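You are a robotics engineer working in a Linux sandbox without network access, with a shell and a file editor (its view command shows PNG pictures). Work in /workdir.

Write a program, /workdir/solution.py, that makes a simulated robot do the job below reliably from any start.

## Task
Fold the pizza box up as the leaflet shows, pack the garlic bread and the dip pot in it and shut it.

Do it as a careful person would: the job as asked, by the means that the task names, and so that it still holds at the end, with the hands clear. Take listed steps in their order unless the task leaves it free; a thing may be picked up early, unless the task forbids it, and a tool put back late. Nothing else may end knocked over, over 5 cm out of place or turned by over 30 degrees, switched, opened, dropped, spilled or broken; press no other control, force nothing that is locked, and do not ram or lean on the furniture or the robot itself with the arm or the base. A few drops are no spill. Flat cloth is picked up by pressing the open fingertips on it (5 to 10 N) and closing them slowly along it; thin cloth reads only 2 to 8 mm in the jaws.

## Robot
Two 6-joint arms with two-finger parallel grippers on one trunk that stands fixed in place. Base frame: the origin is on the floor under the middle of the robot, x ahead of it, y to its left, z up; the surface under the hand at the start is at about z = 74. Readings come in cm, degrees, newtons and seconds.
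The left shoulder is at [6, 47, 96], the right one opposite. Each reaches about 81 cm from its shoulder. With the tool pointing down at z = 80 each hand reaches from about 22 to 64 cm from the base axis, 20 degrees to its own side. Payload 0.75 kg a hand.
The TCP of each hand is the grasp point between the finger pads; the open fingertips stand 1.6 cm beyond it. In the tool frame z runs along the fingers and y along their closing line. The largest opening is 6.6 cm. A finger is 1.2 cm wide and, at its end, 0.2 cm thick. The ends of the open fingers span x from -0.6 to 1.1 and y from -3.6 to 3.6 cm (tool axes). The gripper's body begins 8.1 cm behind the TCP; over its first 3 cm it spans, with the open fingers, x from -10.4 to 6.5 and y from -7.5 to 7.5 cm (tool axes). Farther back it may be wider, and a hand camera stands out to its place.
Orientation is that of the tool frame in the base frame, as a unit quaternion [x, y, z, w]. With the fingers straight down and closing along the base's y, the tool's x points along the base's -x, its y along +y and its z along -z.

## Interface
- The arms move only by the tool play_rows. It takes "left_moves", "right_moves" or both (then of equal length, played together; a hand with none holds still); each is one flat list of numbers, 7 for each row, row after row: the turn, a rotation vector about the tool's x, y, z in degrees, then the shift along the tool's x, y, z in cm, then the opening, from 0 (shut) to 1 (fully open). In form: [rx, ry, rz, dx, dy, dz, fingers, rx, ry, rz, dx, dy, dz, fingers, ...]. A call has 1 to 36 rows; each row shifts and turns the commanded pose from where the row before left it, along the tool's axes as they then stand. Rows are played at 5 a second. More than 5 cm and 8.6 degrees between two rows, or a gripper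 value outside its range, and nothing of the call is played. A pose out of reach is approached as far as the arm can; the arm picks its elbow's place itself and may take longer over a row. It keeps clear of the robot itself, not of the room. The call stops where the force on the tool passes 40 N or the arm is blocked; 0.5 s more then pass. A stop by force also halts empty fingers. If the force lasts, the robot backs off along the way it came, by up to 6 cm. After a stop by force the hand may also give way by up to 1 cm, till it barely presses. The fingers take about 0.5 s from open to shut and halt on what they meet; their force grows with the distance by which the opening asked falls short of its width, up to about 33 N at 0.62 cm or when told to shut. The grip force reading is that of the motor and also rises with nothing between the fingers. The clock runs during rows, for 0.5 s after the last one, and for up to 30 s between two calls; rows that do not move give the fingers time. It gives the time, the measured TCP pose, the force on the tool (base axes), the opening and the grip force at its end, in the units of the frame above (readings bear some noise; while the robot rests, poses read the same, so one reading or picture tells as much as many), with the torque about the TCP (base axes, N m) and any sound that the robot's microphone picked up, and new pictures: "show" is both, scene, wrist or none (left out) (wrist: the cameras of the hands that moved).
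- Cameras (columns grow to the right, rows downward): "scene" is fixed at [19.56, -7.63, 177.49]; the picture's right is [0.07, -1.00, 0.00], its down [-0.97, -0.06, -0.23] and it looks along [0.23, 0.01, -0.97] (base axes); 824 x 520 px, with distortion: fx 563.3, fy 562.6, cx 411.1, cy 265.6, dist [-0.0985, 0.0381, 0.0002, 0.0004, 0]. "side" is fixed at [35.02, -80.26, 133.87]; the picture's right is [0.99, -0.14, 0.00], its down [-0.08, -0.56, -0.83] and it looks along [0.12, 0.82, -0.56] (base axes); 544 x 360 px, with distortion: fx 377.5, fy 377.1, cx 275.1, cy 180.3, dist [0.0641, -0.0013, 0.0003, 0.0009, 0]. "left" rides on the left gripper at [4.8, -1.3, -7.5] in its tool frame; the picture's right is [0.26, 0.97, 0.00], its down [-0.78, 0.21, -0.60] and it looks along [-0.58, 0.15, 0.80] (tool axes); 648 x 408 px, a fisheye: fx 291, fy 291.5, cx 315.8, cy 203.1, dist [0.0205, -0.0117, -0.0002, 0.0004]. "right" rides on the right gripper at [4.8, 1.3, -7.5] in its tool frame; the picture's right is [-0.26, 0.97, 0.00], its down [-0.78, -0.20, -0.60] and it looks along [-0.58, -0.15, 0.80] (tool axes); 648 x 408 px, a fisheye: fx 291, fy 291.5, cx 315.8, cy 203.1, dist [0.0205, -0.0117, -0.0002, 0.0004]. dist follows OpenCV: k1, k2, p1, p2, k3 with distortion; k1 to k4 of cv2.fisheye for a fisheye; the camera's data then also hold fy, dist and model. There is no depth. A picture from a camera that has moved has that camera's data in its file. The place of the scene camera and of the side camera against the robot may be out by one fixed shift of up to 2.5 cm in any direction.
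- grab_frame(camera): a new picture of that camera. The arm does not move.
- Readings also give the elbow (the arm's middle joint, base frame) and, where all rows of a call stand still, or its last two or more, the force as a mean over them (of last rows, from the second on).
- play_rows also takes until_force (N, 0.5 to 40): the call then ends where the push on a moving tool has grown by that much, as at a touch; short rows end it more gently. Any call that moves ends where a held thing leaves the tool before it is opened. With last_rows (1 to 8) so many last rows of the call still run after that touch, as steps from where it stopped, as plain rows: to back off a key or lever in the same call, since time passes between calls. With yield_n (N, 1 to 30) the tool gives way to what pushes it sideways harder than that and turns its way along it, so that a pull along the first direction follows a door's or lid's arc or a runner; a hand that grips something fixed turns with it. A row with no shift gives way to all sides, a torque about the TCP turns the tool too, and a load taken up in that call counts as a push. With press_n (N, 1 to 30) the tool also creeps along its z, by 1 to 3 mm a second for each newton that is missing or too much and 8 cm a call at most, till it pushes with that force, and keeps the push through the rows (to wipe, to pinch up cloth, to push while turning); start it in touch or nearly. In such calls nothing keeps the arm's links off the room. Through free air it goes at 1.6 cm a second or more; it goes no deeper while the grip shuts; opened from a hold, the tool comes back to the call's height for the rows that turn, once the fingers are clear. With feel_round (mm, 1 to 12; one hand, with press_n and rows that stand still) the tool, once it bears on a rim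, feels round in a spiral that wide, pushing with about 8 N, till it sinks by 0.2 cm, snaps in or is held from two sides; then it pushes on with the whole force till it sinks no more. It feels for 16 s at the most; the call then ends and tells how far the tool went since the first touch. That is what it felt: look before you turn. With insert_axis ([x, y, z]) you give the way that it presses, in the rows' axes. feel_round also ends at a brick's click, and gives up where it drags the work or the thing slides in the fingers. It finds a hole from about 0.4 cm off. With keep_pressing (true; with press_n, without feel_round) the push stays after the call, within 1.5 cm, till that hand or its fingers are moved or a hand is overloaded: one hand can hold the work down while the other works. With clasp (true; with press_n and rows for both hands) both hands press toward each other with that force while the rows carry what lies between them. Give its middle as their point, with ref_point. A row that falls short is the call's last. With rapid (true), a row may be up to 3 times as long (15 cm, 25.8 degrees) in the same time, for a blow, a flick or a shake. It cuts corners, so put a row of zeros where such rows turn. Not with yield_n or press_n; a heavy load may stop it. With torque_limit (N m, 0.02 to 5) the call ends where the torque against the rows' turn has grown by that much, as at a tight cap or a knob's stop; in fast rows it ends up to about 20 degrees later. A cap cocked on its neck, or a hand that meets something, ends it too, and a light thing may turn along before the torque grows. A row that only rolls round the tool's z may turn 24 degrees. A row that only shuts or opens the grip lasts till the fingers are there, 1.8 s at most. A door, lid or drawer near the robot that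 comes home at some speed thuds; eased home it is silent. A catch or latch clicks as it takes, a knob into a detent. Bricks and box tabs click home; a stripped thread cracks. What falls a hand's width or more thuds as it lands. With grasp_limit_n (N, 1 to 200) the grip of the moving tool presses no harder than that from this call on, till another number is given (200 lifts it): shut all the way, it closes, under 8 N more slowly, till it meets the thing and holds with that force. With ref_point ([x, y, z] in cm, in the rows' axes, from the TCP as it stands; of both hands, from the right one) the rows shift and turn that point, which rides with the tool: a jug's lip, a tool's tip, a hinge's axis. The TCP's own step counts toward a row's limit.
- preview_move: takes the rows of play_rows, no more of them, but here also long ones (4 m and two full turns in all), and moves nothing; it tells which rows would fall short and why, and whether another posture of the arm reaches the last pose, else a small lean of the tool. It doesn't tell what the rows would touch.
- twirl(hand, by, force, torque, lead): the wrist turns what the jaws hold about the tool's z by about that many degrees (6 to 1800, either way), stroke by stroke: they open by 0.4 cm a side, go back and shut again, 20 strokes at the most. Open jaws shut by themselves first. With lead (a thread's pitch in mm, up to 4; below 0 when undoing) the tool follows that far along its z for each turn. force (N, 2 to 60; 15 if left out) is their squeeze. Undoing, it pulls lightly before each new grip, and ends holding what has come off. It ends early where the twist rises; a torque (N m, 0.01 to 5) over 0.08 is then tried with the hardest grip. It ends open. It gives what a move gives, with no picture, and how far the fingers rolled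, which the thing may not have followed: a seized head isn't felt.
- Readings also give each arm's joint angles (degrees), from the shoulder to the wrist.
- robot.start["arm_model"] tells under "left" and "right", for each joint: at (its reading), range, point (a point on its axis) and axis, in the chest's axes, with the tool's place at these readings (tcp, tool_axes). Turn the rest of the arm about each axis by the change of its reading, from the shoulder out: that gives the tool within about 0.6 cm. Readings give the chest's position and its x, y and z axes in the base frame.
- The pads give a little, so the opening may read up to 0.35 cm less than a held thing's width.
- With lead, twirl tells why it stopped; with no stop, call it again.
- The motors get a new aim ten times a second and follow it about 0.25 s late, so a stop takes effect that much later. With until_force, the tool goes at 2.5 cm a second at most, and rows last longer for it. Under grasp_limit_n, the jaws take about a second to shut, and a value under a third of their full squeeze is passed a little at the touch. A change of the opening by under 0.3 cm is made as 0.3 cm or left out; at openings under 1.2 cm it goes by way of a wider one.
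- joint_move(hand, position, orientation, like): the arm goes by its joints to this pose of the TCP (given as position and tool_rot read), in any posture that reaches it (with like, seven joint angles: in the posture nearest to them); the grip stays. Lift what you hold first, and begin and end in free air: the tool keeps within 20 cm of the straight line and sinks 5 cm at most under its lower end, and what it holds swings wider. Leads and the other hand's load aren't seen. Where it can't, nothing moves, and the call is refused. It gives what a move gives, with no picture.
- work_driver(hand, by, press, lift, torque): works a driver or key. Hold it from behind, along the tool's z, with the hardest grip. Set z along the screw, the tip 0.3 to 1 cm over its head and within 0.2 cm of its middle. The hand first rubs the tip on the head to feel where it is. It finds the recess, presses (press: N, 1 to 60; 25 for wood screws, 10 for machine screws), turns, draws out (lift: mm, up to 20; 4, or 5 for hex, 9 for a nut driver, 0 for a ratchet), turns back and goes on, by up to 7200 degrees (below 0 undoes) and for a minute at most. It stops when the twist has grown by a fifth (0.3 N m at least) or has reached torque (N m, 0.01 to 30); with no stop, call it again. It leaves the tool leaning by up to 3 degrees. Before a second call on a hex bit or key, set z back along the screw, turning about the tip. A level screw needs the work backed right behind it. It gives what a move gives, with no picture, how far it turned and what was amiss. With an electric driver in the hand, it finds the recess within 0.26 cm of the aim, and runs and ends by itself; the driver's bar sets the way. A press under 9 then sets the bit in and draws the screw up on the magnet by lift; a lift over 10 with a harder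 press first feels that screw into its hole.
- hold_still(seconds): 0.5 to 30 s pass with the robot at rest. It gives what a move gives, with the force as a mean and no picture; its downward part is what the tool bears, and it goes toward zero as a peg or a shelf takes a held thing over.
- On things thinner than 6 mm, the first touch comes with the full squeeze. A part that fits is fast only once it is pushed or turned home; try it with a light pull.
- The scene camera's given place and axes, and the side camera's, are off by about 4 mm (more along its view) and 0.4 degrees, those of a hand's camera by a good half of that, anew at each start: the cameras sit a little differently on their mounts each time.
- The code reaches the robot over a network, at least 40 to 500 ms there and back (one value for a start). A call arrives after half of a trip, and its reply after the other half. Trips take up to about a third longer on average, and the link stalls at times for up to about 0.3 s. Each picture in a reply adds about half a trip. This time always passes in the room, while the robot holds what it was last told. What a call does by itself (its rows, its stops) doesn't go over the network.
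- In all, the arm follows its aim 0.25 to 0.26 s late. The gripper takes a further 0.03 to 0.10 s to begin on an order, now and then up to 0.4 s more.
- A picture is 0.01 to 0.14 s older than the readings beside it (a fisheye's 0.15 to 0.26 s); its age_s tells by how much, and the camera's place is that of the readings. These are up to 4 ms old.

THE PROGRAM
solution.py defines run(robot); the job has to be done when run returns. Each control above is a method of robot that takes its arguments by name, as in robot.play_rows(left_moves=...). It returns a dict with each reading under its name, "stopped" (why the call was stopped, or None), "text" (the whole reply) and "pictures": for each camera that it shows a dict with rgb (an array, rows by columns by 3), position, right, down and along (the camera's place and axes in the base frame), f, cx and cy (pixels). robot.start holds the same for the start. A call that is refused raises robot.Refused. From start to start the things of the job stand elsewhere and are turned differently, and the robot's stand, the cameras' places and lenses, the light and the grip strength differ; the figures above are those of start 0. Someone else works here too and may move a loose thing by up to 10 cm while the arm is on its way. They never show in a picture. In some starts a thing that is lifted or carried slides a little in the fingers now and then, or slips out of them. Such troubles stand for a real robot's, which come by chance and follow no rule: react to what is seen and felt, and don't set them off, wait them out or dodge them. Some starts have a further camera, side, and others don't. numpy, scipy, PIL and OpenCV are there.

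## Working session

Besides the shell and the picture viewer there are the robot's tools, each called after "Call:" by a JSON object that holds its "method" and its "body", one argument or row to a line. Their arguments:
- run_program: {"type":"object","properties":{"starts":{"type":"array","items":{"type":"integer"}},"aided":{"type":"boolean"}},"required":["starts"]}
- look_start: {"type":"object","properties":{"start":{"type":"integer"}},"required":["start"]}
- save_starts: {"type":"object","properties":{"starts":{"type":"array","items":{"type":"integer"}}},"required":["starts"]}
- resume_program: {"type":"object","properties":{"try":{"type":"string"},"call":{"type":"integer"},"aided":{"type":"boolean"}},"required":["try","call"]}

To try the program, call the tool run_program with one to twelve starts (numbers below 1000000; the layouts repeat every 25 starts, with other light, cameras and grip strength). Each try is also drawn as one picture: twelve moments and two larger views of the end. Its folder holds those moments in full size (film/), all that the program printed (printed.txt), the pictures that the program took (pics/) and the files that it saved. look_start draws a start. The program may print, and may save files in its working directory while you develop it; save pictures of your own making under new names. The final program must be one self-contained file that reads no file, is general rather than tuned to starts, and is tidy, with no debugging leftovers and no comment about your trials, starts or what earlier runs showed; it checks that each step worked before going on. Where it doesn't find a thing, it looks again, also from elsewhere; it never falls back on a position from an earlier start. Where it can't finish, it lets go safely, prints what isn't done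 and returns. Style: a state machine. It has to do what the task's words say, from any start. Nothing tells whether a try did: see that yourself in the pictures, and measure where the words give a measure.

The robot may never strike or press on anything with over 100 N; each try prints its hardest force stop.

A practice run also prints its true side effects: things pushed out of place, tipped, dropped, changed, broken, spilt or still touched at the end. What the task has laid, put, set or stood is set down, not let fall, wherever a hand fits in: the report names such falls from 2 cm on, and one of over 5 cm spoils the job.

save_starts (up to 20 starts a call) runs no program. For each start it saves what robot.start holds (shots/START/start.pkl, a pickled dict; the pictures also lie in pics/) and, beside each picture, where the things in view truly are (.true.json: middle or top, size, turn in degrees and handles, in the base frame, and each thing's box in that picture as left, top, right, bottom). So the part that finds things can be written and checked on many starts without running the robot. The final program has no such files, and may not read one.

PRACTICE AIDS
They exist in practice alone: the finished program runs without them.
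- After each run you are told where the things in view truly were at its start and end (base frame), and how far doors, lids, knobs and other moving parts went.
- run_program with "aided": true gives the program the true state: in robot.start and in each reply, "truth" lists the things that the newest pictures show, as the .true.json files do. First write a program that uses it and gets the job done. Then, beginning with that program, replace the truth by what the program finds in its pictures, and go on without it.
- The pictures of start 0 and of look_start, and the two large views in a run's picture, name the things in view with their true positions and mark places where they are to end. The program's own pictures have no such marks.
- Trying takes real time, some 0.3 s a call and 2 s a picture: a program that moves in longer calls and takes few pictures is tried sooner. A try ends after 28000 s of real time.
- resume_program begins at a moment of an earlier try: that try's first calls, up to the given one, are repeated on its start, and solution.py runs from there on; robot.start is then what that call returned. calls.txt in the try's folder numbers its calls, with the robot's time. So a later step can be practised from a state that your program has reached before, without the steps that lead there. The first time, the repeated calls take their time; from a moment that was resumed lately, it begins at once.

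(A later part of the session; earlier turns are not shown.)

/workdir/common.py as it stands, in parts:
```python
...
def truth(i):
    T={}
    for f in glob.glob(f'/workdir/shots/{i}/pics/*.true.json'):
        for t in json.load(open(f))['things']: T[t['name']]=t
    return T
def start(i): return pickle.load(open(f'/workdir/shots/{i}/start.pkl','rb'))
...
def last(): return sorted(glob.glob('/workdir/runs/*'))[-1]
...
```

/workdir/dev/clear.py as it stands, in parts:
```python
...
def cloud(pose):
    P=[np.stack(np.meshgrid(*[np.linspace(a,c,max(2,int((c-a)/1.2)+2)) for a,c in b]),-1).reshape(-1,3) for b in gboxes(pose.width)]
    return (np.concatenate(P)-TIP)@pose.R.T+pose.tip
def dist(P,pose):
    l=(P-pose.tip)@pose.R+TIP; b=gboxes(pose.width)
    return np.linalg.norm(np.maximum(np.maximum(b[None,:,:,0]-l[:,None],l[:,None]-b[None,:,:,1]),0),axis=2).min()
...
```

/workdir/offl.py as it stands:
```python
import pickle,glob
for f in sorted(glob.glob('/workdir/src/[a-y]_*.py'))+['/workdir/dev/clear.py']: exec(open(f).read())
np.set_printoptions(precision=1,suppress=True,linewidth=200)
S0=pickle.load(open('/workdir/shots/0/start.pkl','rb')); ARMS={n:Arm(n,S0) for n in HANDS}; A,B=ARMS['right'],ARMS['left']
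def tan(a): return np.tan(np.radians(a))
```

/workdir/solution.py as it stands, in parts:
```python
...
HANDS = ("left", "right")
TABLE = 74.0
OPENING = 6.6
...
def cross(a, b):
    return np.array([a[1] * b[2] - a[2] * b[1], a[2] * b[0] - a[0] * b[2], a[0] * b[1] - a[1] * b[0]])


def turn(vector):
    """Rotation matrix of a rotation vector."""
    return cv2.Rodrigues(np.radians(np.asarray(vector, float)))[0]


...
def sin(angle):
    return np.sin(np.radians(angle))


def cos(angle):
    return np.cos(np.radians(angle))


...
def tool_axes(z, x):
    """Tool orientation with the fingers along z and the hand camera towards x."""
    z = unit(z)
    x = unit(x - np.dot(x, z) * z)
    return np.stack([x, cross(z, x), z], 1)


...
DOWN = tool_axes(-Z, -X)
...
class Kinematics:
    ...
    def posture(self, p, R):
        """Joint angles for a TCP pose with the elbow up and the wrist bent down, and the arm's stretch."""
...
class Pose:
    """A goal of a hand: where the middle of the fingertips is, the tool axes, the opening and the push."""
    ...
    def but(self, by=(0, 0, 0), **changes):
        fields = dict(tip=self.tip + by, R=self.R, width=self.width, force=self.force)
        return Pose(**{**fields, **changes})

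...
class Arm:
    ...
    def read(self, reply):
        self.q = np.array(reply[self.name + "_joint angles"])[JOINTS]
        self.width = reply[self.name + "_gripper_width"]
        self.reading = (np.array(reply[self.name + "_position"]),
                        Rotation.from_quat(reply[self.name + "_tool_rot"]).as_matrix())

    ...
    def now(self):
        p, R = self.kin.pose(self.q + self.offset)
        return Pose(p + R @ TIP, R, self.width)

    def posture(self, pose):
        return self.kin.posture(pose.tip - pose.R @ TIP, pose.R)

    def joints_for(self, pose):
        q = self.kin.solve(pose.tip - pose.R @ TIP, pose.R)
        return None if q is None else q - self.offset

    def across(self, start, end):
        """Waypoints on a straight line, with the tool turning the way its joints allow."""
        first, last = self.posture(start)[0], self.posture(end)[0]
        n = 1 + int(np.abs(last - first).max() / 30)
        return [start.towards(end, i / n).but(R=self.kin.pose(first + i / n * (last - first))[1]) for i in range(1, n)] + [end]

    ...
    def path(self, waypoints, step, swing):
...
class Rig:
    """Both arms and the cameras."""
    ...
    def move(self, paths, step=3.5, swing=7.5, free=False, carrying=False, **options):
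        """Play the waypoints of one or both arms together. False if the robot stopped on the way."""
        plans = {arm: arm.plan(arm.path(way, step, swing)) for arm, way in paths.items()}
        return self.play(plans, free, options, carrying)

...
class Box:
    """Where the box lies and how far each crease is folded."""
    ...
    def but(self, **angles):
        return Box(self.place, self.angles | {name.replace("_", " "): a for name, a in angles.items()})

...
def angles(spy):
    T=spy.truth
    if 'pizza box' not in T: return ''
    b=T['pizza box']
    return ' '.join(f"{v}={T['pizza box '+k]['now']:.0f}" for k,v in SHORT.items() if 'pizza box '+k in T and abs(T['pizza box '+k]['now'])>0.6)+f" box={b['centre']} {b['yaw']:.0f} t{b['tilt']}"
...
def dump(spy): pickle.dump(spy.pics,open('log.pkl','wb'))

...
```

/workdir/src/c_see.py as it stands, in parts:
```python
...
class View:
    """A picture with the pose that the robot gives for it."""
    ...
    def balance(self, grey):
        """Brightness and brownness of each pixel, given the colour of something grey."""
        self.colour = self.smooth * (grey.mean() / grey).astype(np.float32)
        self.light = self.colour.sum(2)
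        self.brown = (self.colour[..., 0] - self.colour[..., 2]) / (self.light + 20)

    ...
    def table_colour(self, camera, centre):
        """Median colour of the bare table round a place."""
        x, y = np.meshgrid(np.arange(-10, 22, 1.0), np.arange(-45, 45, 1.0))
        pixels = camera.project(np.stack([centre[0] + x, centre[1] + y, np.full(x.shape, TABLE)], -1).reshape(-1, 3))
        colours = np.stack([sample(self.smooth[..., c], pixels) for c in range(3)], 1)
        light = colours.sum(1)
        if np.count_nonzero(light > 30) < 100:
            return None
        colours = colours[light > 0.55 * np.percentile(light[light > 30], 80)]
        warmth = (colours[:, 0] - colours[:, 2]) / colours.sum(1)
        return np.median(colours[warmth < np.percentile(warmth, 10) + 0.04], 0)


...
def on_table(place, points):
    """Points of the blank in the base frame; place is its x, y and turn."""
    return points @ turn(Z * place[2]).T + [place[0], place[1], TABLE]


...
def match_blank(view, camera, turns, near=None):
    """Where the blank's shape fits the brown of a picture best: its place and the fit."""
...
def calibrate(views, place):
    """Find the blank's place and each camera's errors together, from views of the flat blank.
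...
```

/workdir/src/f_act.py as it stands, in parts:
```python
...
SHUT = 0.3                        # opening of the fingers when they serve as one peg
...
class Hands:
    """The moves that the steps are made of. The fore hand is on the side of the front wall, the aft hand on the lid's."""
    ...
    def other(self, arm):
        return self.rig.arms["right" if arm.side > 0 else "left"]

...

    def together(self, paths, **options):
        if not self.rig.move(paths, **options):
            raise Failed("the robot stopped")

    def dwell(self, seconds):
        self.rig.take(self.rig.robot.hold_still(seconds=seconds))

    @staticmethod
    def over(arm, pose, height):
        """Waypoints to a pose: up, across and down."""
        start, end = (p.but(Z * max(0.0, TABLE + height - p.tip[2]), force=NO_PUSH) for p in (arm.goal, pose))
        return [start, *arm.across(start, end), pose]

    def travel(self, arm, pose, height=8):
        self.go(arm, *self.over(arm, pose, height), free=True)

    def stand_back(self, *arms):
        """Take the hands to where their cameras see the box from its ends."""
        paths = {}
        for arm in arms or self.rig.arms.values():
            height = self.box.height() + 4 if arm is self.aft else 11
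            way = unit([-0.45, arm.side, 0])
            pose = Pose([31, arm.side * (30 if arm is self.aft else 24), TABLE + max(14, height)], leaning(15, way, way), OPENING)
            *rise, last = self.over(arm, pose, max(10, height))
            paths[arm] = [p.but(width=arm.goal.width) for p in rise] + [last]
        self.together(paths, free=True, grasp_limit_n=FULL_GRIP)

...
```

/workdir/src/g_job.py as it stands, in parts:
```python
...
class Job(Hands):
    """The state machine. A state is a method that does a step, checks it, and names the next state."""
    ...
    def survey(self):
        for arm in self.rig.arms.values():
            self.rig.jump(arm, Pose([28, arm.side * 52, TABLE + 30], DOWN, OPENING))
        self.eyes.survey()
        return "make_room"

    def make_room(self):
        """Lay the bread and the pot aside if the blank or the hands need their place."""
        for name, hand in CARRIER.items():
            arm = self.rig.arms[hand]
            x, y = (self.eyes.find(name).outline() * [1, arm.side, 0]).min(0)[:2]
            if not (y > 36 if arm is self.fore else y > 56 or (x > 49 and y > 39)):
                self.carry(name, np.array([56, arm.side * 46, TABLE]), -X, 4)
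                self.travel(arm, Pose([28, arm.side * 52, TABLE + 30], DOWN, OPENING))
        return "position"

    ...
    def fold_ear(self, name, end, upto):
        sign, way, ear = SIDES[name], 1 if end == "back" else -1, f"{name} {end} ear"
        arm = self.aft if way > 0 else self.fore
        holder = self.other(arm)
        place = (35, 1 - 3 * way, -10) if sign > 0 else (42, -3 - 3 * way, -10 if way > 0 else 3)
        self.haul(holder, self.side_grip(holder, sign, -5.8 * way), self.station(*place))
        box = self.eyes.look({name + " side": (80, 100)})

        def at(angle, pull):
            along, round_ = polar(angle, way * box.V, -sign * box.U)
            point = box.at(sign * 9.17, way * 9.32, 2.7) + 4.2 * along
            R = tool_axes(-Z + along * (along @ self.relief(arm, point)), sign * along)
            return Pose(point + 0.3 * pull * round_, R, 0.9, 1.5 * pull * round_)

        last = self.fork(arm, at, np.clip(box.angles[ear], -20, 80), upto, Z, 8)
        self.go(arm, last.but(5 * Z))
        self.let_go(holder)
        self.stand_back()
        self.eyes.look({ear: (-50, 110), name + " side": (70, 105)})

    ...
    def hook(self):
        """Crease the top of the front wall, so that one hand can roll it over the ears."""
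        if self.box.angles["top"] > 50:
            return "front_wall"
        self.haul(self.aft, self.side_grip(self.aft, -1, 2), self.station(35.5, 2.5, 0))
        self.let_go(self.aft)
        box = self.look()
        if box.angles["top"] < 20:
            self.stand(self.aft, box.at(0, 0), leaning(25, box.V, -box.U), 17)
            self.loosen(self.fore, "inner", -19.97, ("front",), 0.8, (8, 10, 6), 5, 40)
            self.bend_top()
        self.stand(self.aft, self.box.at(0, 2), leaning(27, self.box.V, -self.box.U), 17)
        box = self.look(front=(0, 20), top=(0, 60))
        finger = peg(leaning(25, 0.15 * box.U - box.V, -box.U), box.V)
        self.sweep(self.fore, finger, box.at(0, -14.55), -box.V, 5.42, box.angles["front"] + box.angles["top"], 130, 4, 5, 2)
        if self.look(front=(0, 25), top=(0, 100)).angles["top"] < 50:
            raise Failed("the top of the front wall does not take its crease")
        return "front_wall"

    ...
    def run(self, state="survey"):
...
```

```bash
cd /workdir; cat > src/e_eyes.py <<'E'
# ---------------------------------------------------------------- seeing

SIZES = {"garlic bread": (14.0, 5.4, 2.4), "dip pot": (5.2, 5.2, 2.2)}
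# Where the left hand looks at the flat blank from: fingertips (y from the blank's middle), the tool's z and x.
LOOKOUTS = (((36, 20, 26), (0, -0.1, -1), (-1, -0.2, 0)), ((34, 16, 16), (0, -0.6, -1), (-1, 0.5, 0)),
            ((32, 17, 20), (0.1, -0.7, -1), (-0.2, 1, 0)), ((42, 22, 14), (0.2, -0.3, -1), (0.6, 1, 0)),
            ((30, 24, 22), (0.4, -0.2, -1), (-1, 1, 0)))


class Thing:
    """The bread or the pot: the middle of its underside and the way its length lies."""

    def __init__(self, name, centre, angle):
        self.name, self.centre, self.angle = name, np.asarray(centre, float), angle
        self.length, self.width, self.height = SIZES[name]
        self.along, self.across, _ = turn(Z * angle).T

    def ends(self):
        return [turn(Z * a) @ self.along for a in range(0, 360, 180 if self.length > self.width else 30)]

    def outline(self):
        a = np.arange(7.5, 360, 15)[:, None]
        return self.centre + self.along * (cos(a) * self.width + np.sign(cos(a)) * (self.length - self.width)) / 2 + self.across * sin(a) * self.width / 2

    def distance(self, other):
        swing = np.linalg.norm(cross(self.along, other.along)) * (self.length - self.width) / 2
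        return np.linalg.norm(self.centre - other.centre) + swing


class Eyes:
    """Keeps track of the box, the bread and the pot."""

    def __init__(self, rig):
        self.rig, self.box, self.errors, self.doubt = rig, None, {}, np.zeros(3)

    def survey(self):
        """Find the flat blank, and calibrate the cameras and the arms on it."""
        views = [self.rig.picture(name) for name in self.rig.cameras if name not in HANDS]
        for view in views:
            view.balance(view.table_colour(view.given, (42, 0)))
        place, _ = match_blank(views[0], views[0].given, np.r_[-60:61:3, 120:241:3])
        middle = on_table(place, 8 * Y)[1]
        for tip, z, x in LOOKOUTS:
            paths = {}
            for arm in self.rig.arms.values():
                mirror = np.array([1, arm.side, 1])
                paths[arm] = [Pose(mirror * tip + [0, middle, TABLE], tool_axes(mirror * z, mirror * x), OPENING)]
            self.rig.move(paths, free=True)
            for name in HANDS:
                views.append(self.rig.picture(name))
                views[-1].balance(views[-1].table_colour(views[-1].given, place))
        place, self.errors, share = calibrate(views, place)
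        for name, arm in self.rig.arms.items():
            arm.offset = self.errors[name][6:]
            arm.goal = arm.now()
        self.box = Box(place)
        return share

    def expect(self, place, doubt=0.0):
        """The box has been moved to about this place."""
        self.box, self.doubt = Box(place, self.box.angles), np.zeros(3) + doubt

E
python3 - <<'E'
s=open('/workdir/src/c_see.py').read()
s=s.replace("            return None\n        colours = colours[light","            return np.ones(3)\n        colours = colours[light")
open('/workdir/src/c_see.py','w').write(s)
s=open('/workdir/src/g_job.py').read()
s=s.replace('''        for arm in self.rig.arms.values():
            self.rig.jump(arm, Pose([28, arm.side * 52, TABLE + 30], DOWN, OPENING))
        self.eyes.survey()
''','''        for arm in self.rig.arms.values():
            self.rig.jump(arm, self.aside(arm))
        self.eyes.survey()
        self.together({arm: arm.across(arm.goal, self.aside(arm)) for arm in self.rig.arms.values()}, free=True)
''').replace("self.travel(arm, Pose([28, arm.side * 52, TABLE + 30], DOWN, OPENING))","self.travel(arm, self.aside(arm))")
open('/workdir/src/g_job.py','w').write(s)
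s=open('/workdir/src/f_act.py').read()
s=s.replace('''    def stand_back(self''','''    @staticmethod
    def aside(arm):
        """A pose out of the scene camera's way."""
        return Pose([22, arm.side * 64, TABLE + 24], DOWN, OPENING)

    def stand_back(self''')
open('/workdir/src/f_act.py','w').write(s)
E
cat > dev/aid.py <<'E'
# ---- dev tools (practice only)
import pickle, glob, time, sys, os
np.set_printoptions(precision=1, suppress=True, linewidth=200)
DETAIL=open('detail.txt','w',buffering=1)
def det(*a): print(*a,file=DETAIL)
class Spy:
    def __init__(s,r): s.r=r; s.n=0; s.truth={t['name']:t for t in r.start.get('truth') or []}; s.Refused=r.Refused; s.start=r.start; s.time=0; s.last=r.start; s.seen=set()
    def __getattr__(s,a):
        f=getattr(s.r,a)
        def call(**k):
            s.n+=1; r=f(**k); s.time=r.get('time',s.time)
            if 'left_position' in r: s.last=r
            s.truth.update({t['name']:t for t in r.get('truth') or []})
            if r.get('stopped'): det('   STOP',s.n,r['stopped'][:110])
            for l in r['text'].split('\n'):
                if any(w in l for w in('sound','heard','click','thud')): det('   SOUND',s.n,l[:120])
                elif a!='preview_move' and not re.match(r'(time|left_|right_|left joints|right joints|taken|chest|picture|truth|stop|$)',l) and l[:25] not in s.seen: s.seen.add(l[:25]); det('   TEXT',s.n,l[:260])
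            return r
        return call
def _make(n): return object.__new__(globals()[n])
class Pk(pickle.Pickler):
    def persistent_id(s,o): return 'make' if o is _make else 'spy' if isinstance(o,Spy) else None
    def reducer_override(s,o):
        n=type(o).__name__
        if not isinstance(o,type) and globals().get(n) is type(o) and type(o).__module__==Spy.__module__: return _make,(n,),o.__dict__
        return NotImplemented
def ckpt(job,name):
    spy=job.rig.robot
    with open(f'ck_{name}.pkl','wb') as f: Pk(f).dump((spy.n,spy.truth,job))
    det('CKPT',name,spy.n)
def unpickle(path,spy=None):
    class U(pickle.Unpickler):
        def persistent_load(s,i): return _make if i=='make' else spy
    return U(open(path,'rb')).load()
def load(robot,run,name):
    spy=Spy(robot); spy.n,spy.truth,job=unpickle(glob.glob(f'/workdir/runs/{run}*/ck_{name}.pkl')[0],spy)
    return job
def short(k): return ''.join(w[0] for w in k.split()) if ' ' in k else k
def brief(b): return ' '.join(f"{short(k)}={v:.0f}" for k,v in b.angles.items() if abs(v)>.9)+' @%.1f,%.1f,%.0f'%tuple(b.place)
def true_box(eyes):
    T=eyes.rig.robot.truth; b=T['pizza box']; c=np.array(b['centre'][:2]); yaw=(b['yaw']+90)%360-90
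    if 'pizza box lid' in T and abs(T['pizza box back wall']['now'])<20:
        d=np.array(T['pizza box lid']['centre'][:2])-c; a=(np.degrees(np.arctan2(-d[0],d[1]))+90)%360-90
        if abs(a-yaw)<.8: yaw=a
    box=Box([*(c+eyes.shift),yaw]); m=box.V[1]>0; ang={}
    for k,n in {'front wall':'front','wall top':'top','inner wall':'inner','back wall':'back','lid':'lid','lid flap':'flap'}.items():
        if 'pizza box '+k in T: ang[n]=T['pizza box '+k]['now']
    for lr,nf in (('left','near' if m else 'far'),('right','far' if m else 'near')):
        for k,n in (('side','side'),('front ear','front ear'),('back ear','back ear'),('lid wing','wing')):
            if f'pizza box {lr} {k}' in T: ang[f'{nf} {n}']=T[f'pizza box {lr} {k}']['now']
    return Box(box.place,ang)
def true_thing(eyes,name):
    t=eyes.rig.robot.truth[name]; return Thing(name,np.r_[np.array(t['centre'][:2])+eyes.shift,t['foot_top_z'][0]],t['yaw'])
SHOTS=[]; PICS=True
_picture=Rig.picture
def picture(s,camera):
    p=s.robot.grab_frame(camera=camera)['pictures'][camera]
    SHOTS.append((s.robot.n,camera,{k:v for k,v in p.items() if k!='rgb'},{a.name:(a.q,a.width) for a in s.arms.values()}))
    return View(camera,p,s.arms.get(camera))
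Rig.picture=picture
def record(eyes,**k):
    k.update(n=eyes.rig.robot.n,shots=list(SHOTS),truth=dict(eyes.rig.robot.truth),errors=eyes.errors); SHOTS.clear()
    if eyes.box is not None: b=true_box(eyes); k.update(true=(b.place,b.angles),shift=eyes.shift)
    with open('looks.pkl','ab') as f: pickle.dump(k,f)
class TrueEyes(Eyes):
    def survey(s):
        share=Eyes.survey(s); s.shift=s.box.place[:2]-s.rig.robot.truth['pizza box']['centre'][:2]
        det('cal',share,s.shift,*[np.round(s.errors[h][6:],1) for h in HANDS]); record(s,kind='survey',place=s.box.place); return share
    def look(s,ranges):
        if PICS:
            for c in s.rig.cameras: s.rig.picture(c)
        record(s,kind='look',ranges=ranges,prior=(s.box.place,s.box.angles),doubt=s.doubt,where=caller()); s.doubt=np.zeros(3)
        s.box=true_box(s); return s.box
    def find(s,name,arm=None):
        if PICS: s.rig.picture(arm.name if arm else 'scene')
        record(s,kind='find',name=name,arm=arm and arm.name,where=caller()); return true_thing(s,name)
def caller(skip=('go','together','dwell','<lambda>','look','see_lid','find','note','travel')):
    f=sys._getframe(2)
    while f.f_code.co_name in skip: f=f.f_back
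    return f.f_code.co_name
def info(arm): return f"d{arm.posture(arm.now())[1]:.0f}p{arm.q[4]:.0f}"
STATES=('survey','make_room','position','sides','ears','hook','front_wall','back_wall','wings','flap','pack','shut')
class DevJob(Job):
    shown={}; stop_at=None
    def note(s,arms=(),tag=None):
        if s.eyes.box is None: return
        spy=s.rig.robot; b=true_box(s.eyes); ch={k:v for k,v in b.angles.items() if abs(v-s.shown.get(k,0))>1.2}; s.shown={**s.shown,**ch}
        det(spy.n,tag or caller(),*[f"{a.name[0]}{np.round((a.now().tip-a.goal.tip)@b.axes,1)} F{np.linalg.norm(spy.last[a.name+'_contact_force']):.0f} {info(a)}"+(f' w{a.width:.1f}' if a.goal.width not in(SHUT,OPENING) else '') for a in arms],
              ' '.join(f"{short(k)}={v:.0f}" for k,v in ch.items()),'@%.1f,%.1f,%.0f'%tuple(b.place))
    def together(s,paths,**k):
        try: Job.together(s,paths,**k)
        finally: s.note(() if k.get('free') else paths)
    def dwell(s,t): Job.dwell(s,t); s.note((),'dwelt')
def wrap(name):
    def state(s):
        spy=s.rig.robot; s.count=getattr(s,'count',{}); k=s.count[name]=s.count.get(name,0)+1
        if name==s.stop_at: return 'done'
        ckpt(s,name+(str(k) if k>1 else '')); n=spy.n; s.tries=[]
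        try: return getattr(Job,name)(s)
        finally:
            b=true_box(s.eyes); ch={k:v for k,v in b.angles.items() if abs(v-s.__dict__.get('told',{}).get(k,0))>5}; s.told={**s.__dict__.get('told',{}),**ch}
            if name not in('survey','make_room'): print(name,n,' '.join(s.tries),'|',' '.join(f"{short(k)}={v:.0f}" for k,v in ch.items()))
    setattr(DevJob,name,state)
for _n in STATES: wrap(_n)
def tally(name,f):
    def g(s,*a,**k):
        try: return getattr(Job,name)(s,*a,**k)
        finally: s.tries.append(f(true_box(s.eyes),s))
    setattr(DevJob,name,g)
tally('pry',lambda b,s:'p%.0f'%max([0]+[v for k,v in b.angles.items() if v<35 and 'ear' not in k]))
tally('sweep',lambda b,s:'S'); tally('slide',lambda b,s:'%.0f,%.0f,%.0f'%tuple(b.place)); tally('fork',lambda b,s:'F'); tally('crush_wing',lambda b,s:'C')
def fresh(robot,eyes=TrueEyes):
    rig=Rig(Spy(robot)); return DevJob(rig,eyes(rig))
E
cat > mk.sh <<'E'
#!/bin/bash
# usage: mk.sh 'python code of run()'
cd /workdir; cat src/[a-g]_*.py dev/aid.py > solution.py; echo "$1" >> solution.py; python3 -m py_compile solution.py
E
cat > dry.py <<'E'
"""dry.py START [v]: kinematic dry run of the whole job with an idealised box."""
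import sys,os,pickle,glob,json,numpy as np,collections
os.makedirs('/tmp/dry',exist_ok=True); os.chdir('/tmp/dry'); sys.path.insert(0,'/workdir'); import common
for f in sorted(glob.glob('/workdir/src/[a-g]_*.py'))+['/workdir/dev/clear.py']: exec(compile(open(f).read(),f,'exec'))
V='v' in sys.argv; seen=set()
def play(s,plans,free,options,carrying=False):
    f=sys._getframe(1); names=[]
    while f.f_code.co_name!='run':
        if f.f_code.co_name not in('move','go','together'): names.append(f"{f.f_code.co_name}:{f.f_lineno}")
        f=f.f_back
    out=[]
    for a,plan in plans.items():
        Q=np.array([a.aim]+[r[1] for r in plan]); d=[a.posture(r[0])[1] for r in plan]
        o=[x for x in s.arms.values() if x is not a][0]
        gap=min(dist(cloud(r[0]),(plans[o][min(i,len(plans[o])-1)][0] if o in plans else o.goal)) for i,r in list(enumerate(plan))[::-3])
        c=np.concatenate([cloud(r[0]) for r in plan[::-2]]); low=c[c[:,2]<85]
        bad=max(d)>55.5 or min(d)<18 or Q[1:,4].min()<19 or Q[1:,4].max()>106 or gap<1.5 or (len(low) and low[:,0].min()<18.5) or np.abs(np.diff(Q,axis=0)).max()>28 or c[:,2].min()<75
        if bad or V: out.append(f"{a.name[0]} d{min(d):.0f}-{max(d):.0f} p{Q[1:,4].min():.0f}-{Q[1:,4].max():.0f} r{Q[1:,5].min():.0f}..{Q[1:,5].max():.0f} dq{np.abs(np.diff(Q,axis=0)).max():.0f} gap{gap:.1f} xmin{low[:,0].min() if len(low) else 99:.0f} zmin{c[:,2].min():.0f}")
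        a.goal,a.aim,a.way,a.sent=plan[-1]; a.q=a.aim; a.width=a.goal.width or 4.8
    if out: print('  ','<'.join(names[:3]),*out)
    s.heard+='click'; return True
def jump(s,a,pose): a.q=a.aim=a.sent=a.joints_for(pose); a.goal=pose
Rig.settle=lambda *a,**k:None; Rig.play=play; Rig.jump=jump; Hands.dwell=lambda s,t:None
class Fake(Eyes):
    def survey(s):
        b=T['pizza box']; s.box=Box([*b['centre'][:2],(b['yaw']+90)%360-90]); s.things={n:Thing(n,[*T[n]['centre'][:2],TABLE],T[n]['yaw']) for n in SIZES}
    def look(s,ranges):
        s.box=Box(s.box.place,s.box.angles|s.next); s.next={}; return s.box
    next={}
    def find(s,name,arm=None): return s.things[name]
def after(name,f):
    g=getattr(Job,name)
    def h(s,*a,**k):
        r=g(s,*a,**k); s.eyes.next={**s.eyes.next,**(f(s,*a) or {})}; return r
    setattr(Job,name,h)
def which(s,out): return 'far side' if out@s.box.U>.9 else 'near side' if out@s.box.U<-.9 else 'front' if out@s.box.V<0 else 'lid'
after('pry',lambda s,arm,f,h,out,*a:{which(s,out):10})
after('sweep',lambda s,arm,f,h,out,*a:{which(s,out):90,which(s,out)[:-4]+'front ear':-30,which(s,out)[:-4]+'back ear':-30} if 'side' in which(s,out) else {'top':68,'front':8})
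after('bend_top',lambda s:{'top':34,'front':0}); after('raise_front',lambda s:{'front':50}); after('work_tabs_home',lambda s:{'front':90,'top':88,'inner':92})
after('fork_wing',lambda s,n:{n+' wing':70}); after('crush_wing',lambda s,n:{n+' wing':99,'back':s.box.angles['back']-7,'lid':s.box.angles['lid']-3}); after('tuck',lambda s:{'back':90,'lid':90,'flap':88})
def ear(s,n,e,u): s.eyes.box=s.box.but(**{f'{n} {e} ear':84})
after('fold_ear',ear); after('fork',lambda s,arm,at,a,upto,*r:{'flap':48} if upto==100 else {})
def slid(s,p): s.eyes.box=Box(p-[0,0,.2*(p[2]-s.box.place[2])]); s.eyes.expect=lambda *a:s.eyes.__dict__.pop('expect')
after('slide',slid)
def carried(s,name,place,way,h): s.eyes.things[name]=Thing(name,place,np.degrees(np.arctan2(way[1],way[0])))
after('carry',carried); _l=Job.loosen
def loosen(s,arm,panel,*a):
    _l(s,arm,panel,*a)
    if panel=='flap': s.eyes.next={'back':34,'lid':9}
Job.loosen=loosen
def rec(s): raise SystemExit
Job.recover=rec
for i in [int(x) for x in sys.argv[1].split(',')]:
    T=common.truth(i); print('START',i)
    if any(n not in T for n in SIZES): continue
    class R: start=common.start(i)
    rig=Rig(R()); job=Job(rig,Fake(rig))
    if len(sys.argv)>2 and sys.argv[2]!='v': setattr(job,sys.argv[2],lambda:'done')
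    try: job.run()
    except SystemExit: pass
E
time python3 dry.py 1,8
```

```text
START 1
   travel:73<haul:168<fold_ear:93 r d32-36 p16-42 r-38..-29 dq5 gap25.8 xmin20 zmin78
   haul:169<fold_ear:93<h:34 r d35-35 p16-16 r-38..-38 dq0 gap25.8 xmin20 zmin78
   haul:170<fold_ear:93<h:34 r d35-38 p16-23 r-55..-38 dq5 gap25.1 xmin20 zmin78
   fork:191<h:34<fold_ear:102 l d47-52 p33-61 r-21..153 dq8 gap0.0 xmin27 zmin79
   fork:195<h:34<fold_ear:102 l d48-51 p33-54 r-14..60 dq10 gap0.8 xmin27 zmin79
   fold_ear:103<h:34<ears:85 l d52-52 p57-61 r59..59 dq3 gap0.2 xmin37 zmin84
   let_go:183<fold_ear:104<h:34 r d38-39 p23-31 r-55..-46 dq5 gap0.2 xmin23 zmin78
   fork:191<h:34<fold_ear:102 r d42-49 p46-55 r-10..159 dq6 gap0.0 xmin26 zmin79
   fork:195<h:34<fold_ear:102 r d48-48 p46-54 r-5..57 dq7 gap0.8 xmin29 zmin79
   fold_ear:103<h:34<ears:85 r d48-49 p57-61 r57..57 dq3 gap1.0 xmin36 zmin84
   let_go:183<fold_ear:104<h:34 l d43-43 p29-37 r-55..-49 dq4 gap1.0 xmin25 zmin78
   travel:73<haul:168<fold_ear:93 r d32-57 p42-66 r-65..-34 dq15 gap24.6 xmin44 zmin78
   haul:169<fold_ear:93<h:34 r d57-57 p60-60 r-65..-65 dq0 gap25.7 xmin44 zmin78
   haul:170<fold_ear:93<h:34 r d47-57 p36-60 r-65..-58 dq7 gap25.7 xmin35 zmin78
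   travel:73<fork:190<h:34 l d29-57 p43-76 r-81..-47 dq15 gap0.9 xmin43 zmin84
   fork:191<h:34<fold_ear:102 l d48-58 p38-74 r-81..97 dq8 gap0.1 xmin33 zmin79
   fork:195<h:34<fold_ear:102 l d49-58 p44-74 r39..93 dq7 gap0.1 xmin33 zmin79
   travel:73<fork:190<h:34 r d32-51 p42-62 r-61..-34 dq11 gap1.3 xmin38 zmin84
   fork:191<h:34<fold_ear:102 r d48-55 p46-67 r-62..111 dq7 gap0.5 xmin31 zmin79
   fork:195<h:34<fold_ear:102 r d50-55 p54-66 r58..108 dq6 gap1.4 xmin31 zmin79
   carry:376<h:34<pack:387 l d46-56 p44-74 r-34..1 dq8 gap3.8 xmin28 zmin79
   stand_back:89<pack:388 l d30-56 p49-75 r-45..-32 dq14 gap4.0 xmin99 zmin88
START 8
   travel:73<haul:168<fold_ear:93 l d32-36 p16-42 r-38..-29 dq5 gap25.8 xmin20 zmin78
   haul:169<fold_ear:93<h:34 l d35-35 p16-16 r-38..-38 dq0 gap25.8 xmin20 zmin78
   haul:170<fold_ear:93<h:34 l d35-38 p16-23 r-55..-38 dq5 gap25.1 xmin20 zmin78
   fork:191<h:34<fold_ear:102 r d47-52 p33-61 r-21..153 dq8 gap0.0 xmin27 zmin79
   fork:195<h:34<fold_ear:102 r d48-51 p33-54 r-14..60 dq10 gap0.8 xmin27 zmin79
   fold_ear:103<h:34<ears:85 r d52-52 p57-61 r59..59 dq3 gap0.2 xmin37 zmin84
   let_go:183<fold_ear:104<h:34 l d38-39 p23-31 r-55..-46 dq5 gap0.2 xmin23 zmin78
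   fork:191<h:34<fold_ear:102 l d42-49 p46-55 r-10..159 dq6 gap0.0 xmin26 zmin79
   fork:195<h:34<fold_ear:102 l d48-48 p46-54 r-5..57 dq7 gap0.8 xmin29 zmin79
   fold_ear:103<h:34<ears:85 l d48-49 p57-61 r57..57 dq3 gap1.0 xmin36 zmin84
   let_go:183<fold_ear:104<h:34 r d43-43 p29-37 r-55..-49 dq4 gap1.0 xmin25 zmin78
   travel:73<haul:168<fold_ear:93 l d32-57 p42-66 r-65..-34 dq15 gap24.6 xmin44 zmin78
   haul:169<fold_ear:93<h:34 l d57-57 p60-60 r-65..-65 dq0 gap25.7 xmin44 zmin78
   haul:170<fold_ear:93<h:34 l d47-57 p36-60 r-65..-58 dq7 gap25.7 xmin35 zmin78
   travel:73<fork:190<h:34 r d29-56 p43-76 r-81..-47 dq15 gap0.9 xmin43 zmin84
   fork:191<h:34<fold_ear:102 r d48-58 p39-74 r-81..97 dq8 gap0.1 xmin33 zmin79
   fork:195<h:34<fold_ear:102 r d49-58 p44-74 r39..93 dq7 gap0.1 xmin33 zmin79
   travel:73<fork:190<h:34 l d32-51 p42-62 r-61..-34 dq11 gap1.3 xmin38 zmin84
   fork:191<h:34<fold_ear:102 l d48-55 p46-67 r-62..111 dq7 gap0.5 xmin31 zmin79
   fork:195<h:34<fold_ear:102 l d50-55 p54-66 r58..108 dq6 gap1.4 xmin31 zmin79
real	0m5.796s
user	0m5.924s
sys	0m0.063s
```

```bash
cd /workdir; python3 - <<'E'
exec(open('offl.py').read().replace('[a-y]','[a-d]'))
t,_,p,a=A.kin.upright; print(np.linalg.norm(p[2]-p[1])+np.linalg.norm(p[4]-p[2]),A.kin.limits.T)
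E
sed -i 's/place = (35, 1 - 3 \* way, -10) if sign > 0 else (42, -3 - 3 \* way, -10 if way > 0 else 3)/place = (34, 2 - 2 * way, -10) if sign > 0 else (40, -3 - 3 * way, -10 if way > 0 else 0)/' src/g_job.py; python3 dry.py 1 | cut -c1-120; python3 dry.py 0,2,3,4,5,6,7,9,10,11,12,13,14,15,16,17,18,19,20,21,22,23,24 sides
```

```text
60.585527906624634 [[-175. -104.    2. -175. -105. -175.]
 [ 175.   70.  178.  175.  126.  175.]]
START 1
   travel:73<haul:168<fold_ear:93 r d32-36 p16-42 r-38..-29 dq5 gap25.8 xmin20 zmin78
   haul:169<fold_ear:93<h:34 r d35-35 p16-16 r-38..-38 dq0 gap25.8 xmin20 zmin78
   haul:170<fold_ear:93<h:34 r d35-37 p16-21 r-54..-38 dq5 gap25.4 xmin20 zmin78
   fork:191<h:34<fold_ear:102 l d46-51 p36-59 r-17..156 dq7 gap0.0 xmin25 zmin79
   fork:195<h:34<fold_ear:102 l d48-51 p36-55 r-10..60 dq9 gap0.8 xmin26 zmin79
   fold_ear:103<h:34<ears:85 l d51-51 p58-61 r59..59 dq3 gap0.3 xmin35 zmin84
   let_go:183<fold_ear:104<h:34 r d37-38 p21-30 r-54..-44 dq6 gap0.2 xmin21 zmin78
   fork:191<h:34<fold_ear:102 r d41-48 p45-54 r-3..165 dq6 gap0.0 xmin23 zmin79
   fork:195<h:34<fold_ear:102 r d47-48 p48-54 r2..61 dq7 gap0.7 xmin27 zmin79
   fold_ear:103<h:34<ears:85 r d47-48 p57-60 r61..61 dq3 gap1.3 xmin33 zmin84
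   let_go:183<fold_ear:104<h:34 l d42-42 p29-37 r-59..-53 dq4 gap1.3 xmin23 zmin78
   travel:73<fork:190<h:34 l d29-55 p43-71 r-81..-47 dq12 gap0.5 xmin42 zmin84
   fork:191<h:34<fold_ear:102 l d48-56 p44-69 r-81..96 dq7 gap0.0 xmin33 zmin79
   fork:195<h:34<fold_ear:102 l d49-55 p47-68 r35..93 dq8 gap0.1 xmin33 zmin79
   travel:73<fork:190<h:34 r d32-51 p42-62 r-59..-34 dq11 gap1.1 xmin37 zmin84
   fork:191<h:34<fold_ear:102 r d48-54 p48-65 r-60..112 dq6 gap0.3 xmin30 zmin79
   fork:195<h:34<fold_ear:102 r d50-54 p54-65 r58..109 dq6 gap1.4 xmin30 zmin79
   travel:73<haul:168<hook:114 l d29-38 p27-43 r-72..-47 dq5 gap18.1 xmin18 zmin78
   haul:169<hook:114 l d38-38 p27-27 r-72..-72 dq0 gap18.1 xmin18 zmin78
   haul:170<hook:114 l d38-40 p25-27 r-72..-53 dq5 gap15.1 xmin18 zmin78
   carry:376<h:34<pack:387 l d46-56 p44-74 r-34..1 dq8 gap3.8 xmin28 zmin79
   stand_back:89<pack:388 l d30-56 p49-75 r-45..-32 dq14 gap4.0 xmin99 zmin88
START 0
START 2
START 3
START 4
START 5
START 6
START 7
START 9
START 10
   carry:376<h:34<make_room:30 r d40-53 p17-30 r-20..54 dq9 gap87.3 xmin45 zmin78
   carry:377<h:34<make_room:30 r d40-40 p16-17 r56..60 dq2 gap98.5 xmin45 zmin76
   carry:379<h:34<make_room:30 r d40-40 p16-24 r34..60 dq11 gap97.4 xmin45 zmin76
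START 11
START 12
START 13
START 14
START 15
START 16
START 17
START 18
START 19
START 20
START 21
START 22
START 23
START 24
```

```bash
cd /workdir; sed -i 's/self.haul(self.aft, self.side_grip(self.aft, -1, 2)/self.haul(self.aft, self.side_grip(self.aft, 1, 2)/' src/g_job.py; ./mk.sh 'def run(robot): fresh(robot).run()'
```

```text
(no output)
```

Call:
{"method": "run_program", "body": {
  "starts": [0,8,4],
  "aided": true
}}

```text
start 0: the program ran to its end; ended at 794 s after 490 calls; force stops 5, the hardest at 45 N; side effects: none; picture: runs/099_start0/film.png
truly, at the start (base frame, cm): pizza box middle [40.5, -10.1, 74.1], turned 8.0 degrees; garlic bread middle [51.2, 33.2, 75.2], turned 118.0 degrees; pizza box inside top [40.5, -9.9, 74.3], turned 8.0 degrees; dip pot middle [52.6, -38.2, 75.1], turned -71.0 degrees; pizza box lid middle [37.2, 13.4, 74.1], turned to 0.0 degrees (shut 90.0, open 0.0); pizza box left front ear middle [30.7, -23.8, 74.1], turned to -0.0 degrees (shut 90.0, open 0.0); pizza box back wall middle [38.8, 1.9, 74.1], turned to -0.0 degrees (shut 90.0, open 0.0); pizza box left lid wing middle [26.6, 12.3, 74.1], turned to 0.0 degrees (shut 90.0, open 0.0); pizza box front wall middle [42.2, -22.1, 74.1], turned to -0.0 degrees (shut 90.0, open 0.0); pizza box wall top middle [42.6, -24.9, 74.1], turned to -0.0 degrees (shut 90.0, open 0.0); pizza box inner wall middle [43.0, -27.6, 74.1], turned to 0.0 degrees (shut 90.0, open 0.0); pizza box left back ear middle [27.3, 0.3, 74.1], turned to 0.0 degrees (shut 90.0, open 0.0); pizza box left side middle [29.0, -11.7, 74.1], turned to 0.0 degrees (shut 90.0, open 0.0); pizza box right lid wing middle [47.7, 15.2, 74.1], turned to 0.0 degrees (shut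 90.0, open 0.0); pizza box lid flap middle [35.7, 24.5, 74.1], turned to 0.0 degrees (shut 90.0, open 0.0); pizza box right back ear middle [50.3, 3.5, 74.1], turned to 0.0 degrees (shut 90.0, open 0.0)
truly, at the end (base frame, cm): pizza box middle [38.3, -0.2, 74.1], turned 3.0 degrees; garlic bread middle [57.7, 42.5, 75.2], turned -137.0 degrees; pizza box inside top [38.3, 0.0, 74.3], turned 3.0 degrees; dip pot middle [55.8, -45.6, 75.1], turned -90.0 degrees; pizza box lid flap middle [36.5, 34.5, 76.4], turned to 0.1 degrees (shut 90.0, open 0.0); pizza box left lid wing middle [26.4, 23.2, 75.2], turned to 0.1 degrees (shut 90.0, open 0.0); pizza box lid middle [37.1, 23.5, 75.2], turned to 5.4 degrees (shut 90.0, open 0.0); pizza box wall top middle [38.8, -9.5, 79.1], turned to 86.0 degrees (shut 90.0, open 0.0); pizza box front wall middle [38.8, -9.8, 76.6], turned to 89.4 degrees (shut 90.0, open 0.0); pizza box inner wall middle [38.8, -9.1, 76.7], turned to 93.2 degrees (shut 90.0, open 0.0); pizza box right lid wing middle [46.3, 24.1, 77.1], turned to 73.2 degrees (shut 90.0, open 0.0); pizza box left back ear middle [31.4, 9.0, 76.6], turned to 86.2 degrees (shut 90.0, open 0.0); pizza box back wall middle [37.7, 11.9, 74.2], turned to 0.7 degrees (shut 90.0, open 0.0); pizza box left side middle [29.2, -0.7, 76.6], turned to 90.1 degrees (shut 90.0, open 0.0); pizza box right back ear middle [44.2, 9.6, 76.6], turned to 87.7 degrees (shut 90.0, open 0.0); pizza box right side middle [47.5, 0.3, 76.6], turned to 90.1 degrees (shut 90.0, open 0.0)
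truly, parts that move: pizza box lid turns from 90 (shut) to 0 (open) degrees: 0 at the start, -0.5 to 28.1 on the way, 5.4 at the end; pizza box left front ear turns from 90 (shut) to 0 (open) degrees: -0 at the start, -53 to 147.3 on the way, 89.6 at the end; pizza box back wall turns from 90 (shut) to 0 (open) degrees: -0 at the start, -0.9 to 82.7 on the way, 0.7 at the end; pizza box left lid wing turns from 90 (shut) to 0 (open) degrees: 0 at the start, 0 to 0.1 on the way, 0.1 at the end; pizza box front wall turns from 90 (shut) to 0 (open) degrees: -0 at the start, -0.1 to 90.6 on the way, 89.4 at the end; pizza box wall top turns from 90 (shut) to 0 (open) degrees: -0 at the start, -0.9 to 120.5 on the way, 86 at the end; pizza box inner wall turns from 90 (shut) to 0 (open) degrees: 0 at the start, -0.5 to 109.2 on the way, 93.2 at the end; pizza box left back ear turns from 90 (shut) to 0 (open) degrees: 0 at the start, -47.3 to 147 on the way, 86.2 at the end
position 44 41,-10,-10 40,-9,-16 40,-8,-17 | 
sides 67 p3 p15 S p0 | fs=92 ffe=-39 fbe=-39
sides: the robot stopped
sides 118 p0 p0 p0 p0 p0 p0 S | ns=145 nfe=-24 nbe=-24
sides: the robot stopped
sides 177 S | ns=90
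ears 197 F F F F | nfe=86 nbe=86 ffe=84 fbe=88
hook 273 p0 p2 p7 S | front=9 top=70
front_wall 339  | front=90 top=82 inner=97 ffe=90
back_wall 373 p4 | back=29 lid=7
wings 399 F C C C | back=-0 lid=1 fw=73
wings: the robot stopped
wings 452 C | 
wings: the robot stopped
wings 471 C | 
wings: the robot stopped

start 8: the program ran to its end; ended at 683 s after 407 calls; force stops 1, the hardest at 40 N; side effects: none; picture: runs/099_start8/film.png
truly, at the start (base frame, cm): pizza box middle [43.6, 6.7, 74.1], turned 178.0 degrees; garlic bread middle [45.6, 40.9, 75.2], turned -121.0 degrees; pizza box inside top [43.6, 6.5, 74.3], turned 178.0 degrees; dip pot middle [56.0, -35.7, 75.1], turned 123.0 degrees; pizza box right front ear middle [32.4, 19.3, 74.1], turned to -0.0 degrees (shut 90.0, open 0.0); pizza box front wall middle [44.0, 18.8, 74.1], turned to -0.0 degrees (shut 90.0, open 0.0); pizza box wall top middle [44.1, 21.6, 74.1], turned to -0.0 degrees (shut 90.0, open 0.0); pizza box inner wall middle [44.2, 24.3, 74.1], turned to 0.0 degrees (shut 90.0, open 0.0); pizza box right side middle [32.0, 7.1, 74.1], turned to 0.0 degrees (shut 90.0, open 0.0); pizza box right back ear middle [31.6, -5.0, 74.1], turned to 0.0 degrees (shut 90.0, open 0.0); pizza box left front ear middle [55.6, 18.5, 74.1], turned to -0.0 degrees (shut 90.0, open 0.0); pizza box right lid wing middle [32.2, -17.0, 74.1], turned to 0.0 degrees (shut 90.0, open 0.0); pizza box back wall middle [43.2, -5.4, 74.1], turned to -0.0 degrees (shut 90.0, open 0.0); pizza box lid middle [42.8, -17.0, 74.1], turned to 0.0 degrees (shut 90.0, open 0.0); pizza box left side middle [55.2, 6.3, 74.1], turned to 0.0 degrees (shut 90.0, open 0.0); pizza box left back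 ear middle [54.8, -5.8, 74.1], turned to 0.0 degrees (shut 90.0, open 0.0)
truly, at the end (base frame, cm): pizza box middle [45.3, 12.8, 74.2], turned -160.0 degrees; garlic bread middle [56.0, 46.1, 75.2], turned -179.0 degrees; pizza box inside top [45.4, 12.7, 74.3], turned -160.0 degrees; dip pot middle [55.8, -45.7, 75.1], turned 121.0 degrees; pizza box right front ear middle [31.5, 20.8, 76.5], turned to -12.7 degrees (shut 90.0, open 0.0); pizza box inner wall middle [39.3, 29.4, 74.2], turned to -0.0 degrees (shut 90.0, open 0.0); pizza box wall top middle [40.2, 26.9, 74.2], turned to -0.0 degrees (shut 90.0, open 0.0); pizza box front wall middle [41.2, 24.2, 74.2], turned to 0.0 degrees (shut 90.0, open 0.0); pizza box right side middle [36.3, 9.6, 76.6], turned to 79.9 degrees (shut 90.0, open 0.0); pizza box left front ear middle [51.6, 27.5, 76.6], turned to -37.9 degrees (shut 90.0, open 0.0); pizza box right lid wing middle [43.5, -13.4, 74.2], turned to 0.1 degrees (shut 90.0, open 0.0); pizza box left side middle [53.8, 15.9, 76.6], turned to 91.5 degrees (shut 90.0, open 0.0); pizza box right back ear middle [39.8, -1.9, 76.5], turned to -12.3 degrees (shut 90.0, open 0.0); pizza box lid flap middle [57.2, -20.0, 74.2], turned to 0.0 degrees (shut 90.0, open 0.0); pizza box back wall middle [49.4, 1.4, 74.1], turned to -0.0 degrees (shut 90.0, open 0.0); pizza box lid middle [53.4, -9.5, 74.1], turned to 0.0 degrees (shut 90.0, open 0.0)
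truly, parts that move: pizza box right front ear turns from 90 (shut) to 0 (open) degrees: -0 at the start, -27.9 to 0.1 on the way, -12.7 at the end; pizza box front wall turns from 90 (shut) to 0 (open) degrees: -0 at the start, -0 to 0.1 on the way, 0 at the end; pizza box wall top turns from 90 (shut) to 0 (open) degrees: -0 at the start, -0 to -0 on the way, -0 at the end; pizza box inner wall turns from 90 (shut) to 0 (open) degrees: 0 at the start, 0 to 0 on the way, -0 at the end; pizza box right side turns from 90 (shut) to 0 (open) degrees: 0 at the start, 0 to 146.2 on the way, 79.9 at the end; pizza box right back ear turns from 90 (shut) to 0 (open) degrees: 0 at the start, -26.8 to 0.4 on the way, -12.3 at the end; pizza box left front ear turns from 90 (shut) to 0 (open) degrees: -0 at the start, -72.2 to -0 on the way, -37.9 at the end; pizza box right lid wing turns from 90 (shut) to 0 (open) degrees: 0 at the start, 0 to 0.1 on the way, 0.1 at the end
position 46 42,9,194 41,9,194 40,9,197 | 
sides 69 p3 p12 S p0 p0 p0 p0 p0 S | ns=146 nfe=-26 nbe=-26 fs=92 ffe=-38 fbe=-38
sides: the robot stopped
sides 155 S S S S S S S S S S S S S S | ns=71 nfe=-13 nbe=-12
sides: the near side does not come up
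sides 281 S S S S S S S S S S S S S S | ns=80
sides: the near side does not come up

start 4: the program ran to its end; ended at 251 s after 203 calls; force stops 3, the hardest at 40 N; side effects: none; picture: runs/099_start4/film.png
truly, at the start (base frame, cm): pizza box middle [39.6, -22.9, 74.1], turned 29.0 degrees; garlic bread middle [31.7, 26.7, 75.2], turned 151.0 degrees; pizza box inside top [39.6, -22.7, 74.3], turned 29.0 degrees; dip pot middle [54.8, -51.4, 75.1], turned 17.0 degrees; pizza box lid middle [28.2, -2.1, 74.1], turned to -0.0 degrees (shut 90.0, open 0.0); pizza box right lid wing middle [37.3, 3.3, 74.1], turned to 0.0 degrees (shut 90.0, open 0.0); pizza box lid flap middle [22.8, 7.7, 74.1], turned to 0.0 degrees (shut 90.0, open 0.0); pizza box left lid wing middle [18.7, -6.9, 74.1], turned to 0.0 degrees (shut 90.0, open 0.0); pizza box back wall middle [33.8, -12.2, 74.1], turned to -0.0 degrees (shut 90.0, open 0.0); pizza box right back ear middle [44.0, -6.7, 74.1], turned to 0.0 degrees (shut 90.0, open 0.0); pizza box left back ear middle [23.7, -17.9, 74.1], turned to 0.0 degrees (shut 90.0, open 0.0); pizza box right side middle [49.8, -17.3, 74.1], turned to 0.0 degrees (shut 90.0, open 0.0); pizza box left side middle [29.5, -28.5, 74.1], turned to 0.0 degrees (shut 90.0, open 0.0); pizza box front wall middle [45.5, -33.5, 74.1], turned to -0.0 degrees (shut 90.0, open 0.0); pizza box right front ear middle [55.7, -28.0, 74.1], turned to -0.0 degrees (shut 90.0, open 0.0); pizza box left front ear middle [35.4, -39.2, 74.1], turned to -0.0 degrees (shut 90.0, open 0.0)
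truly, at the end (base frame, cm): pizza box middle [45.9, -9.9, 74.2], turned -23.0 degrees; garlic bread middle [55.6, 45.7, 75.2], turned -179.0 degrees; pizza box inside top [46.0, -9.7, 74.3], turned -23.0 degrees; dip pot middle [54.8, -51.4, 75.1], turned 17.0 degrees; pizza box left front ear middle [32.1, -17.3, 76.5], turned to -6.8 degrees (shut 90.0, open 0.0); pizza box inner wall middle [39.1, -26.2, 74.1], turned to 0.0 degrees (shut 90.0, open 0.0); pizza box wall top middle [40.2, -23.6, 74.1], turned to 0.0 degrees (shut 90.0, open 0.0); pizza box front wall middle [41.3, -21.1, 74.2], turned to -0.0 degrees (shut 90.0, open 0.0); pizza box left side middle [37.1, -6.2, 76.6], turned to 80.6 degrees (shut 90.0, open 0.0); pizza box right front ear middle [51.6, -24.7, 76.7], turned to -41.5 degrees (shut 90.0, open 0.0); pizza box left lid wing middle [45.4, 16.4, 74.2], turned to 0.1 degrees (shut 90.0, open 0.0); pizza box right side middle [54.3, -13.4, 76.6], turned to 92.5 degrees (shut 90.0, open 0.0); pizza box left back ear middle [41.6, 5.0, 76.5], turned to -3.6 degrees (shut 90.0, open 0.0); pizza box lid flap middle [59.4, 22.3, 74.2], turned to 0.0 degrees (shut 90.0, open 0.0); pizza box lid middle [55.1, 12.0, 74.1], turned to 0.0 degrees (shut 90.0, open 0.0); pizza box back wall middle [50.6, 1.3, 74.1], turned to 0.0 degrees (shut 90.0, open 0.0)
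truly, parts that move: pizza box lid turns from 90 (shut) to 0 (open) degrees: -0 at the start, -0 to -0 on the way, 0 at the end; pizza box right lid wing turns from 90 (shut) to 0 (open) degrees: 0 at the start, 0 to 0.1 on the way, 0.1 at the end; pizza box lid flap turns from 90 (shut) to 0 (open) degrees: 0 at the start, 0 to 0 on the way, 0 at the end; pizza box left lid wing turns from 90 (shut) to 0 (open) degrees: 0 at the start, 0 to 0.1 on the way, 0.1 at the end; pizza box back wall turns from 90 (shut) to 0 (open) degrees: -0 at the start, -0 to -0 on the way, 0 at the end; pizza box right back ear turns from 90 (shut) to 0 (open) degrees: 0 at the start, -76.8 to 0 on the way, -41.4 at the end; pizza box left back ear turns from 90 (shut) to 0 (open) degrees: 0 at the start, -18.4 to 0.2 on the way, -3.6 at the end; pizza box right side turns from 90 (shut) to 0 (open) degrees: 0 at the start, 0 to 160.4 on the way, 92.5 at the end
make_room: the robot stopped
position 46 40,-16,10 40,-10,-14 40,-9,-17 | 
sides 69 p11 S p0 p0 p0 p0 p0 | fs=93 ffe=-42 fbe=-42
sides: the robot stopped
sides 142 p0 p0 p0 p0 S | ns=143 nfe=-19 nbe=-18
sides: the robot stopped
sides 187 S | 
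sides: the robot stopped
```

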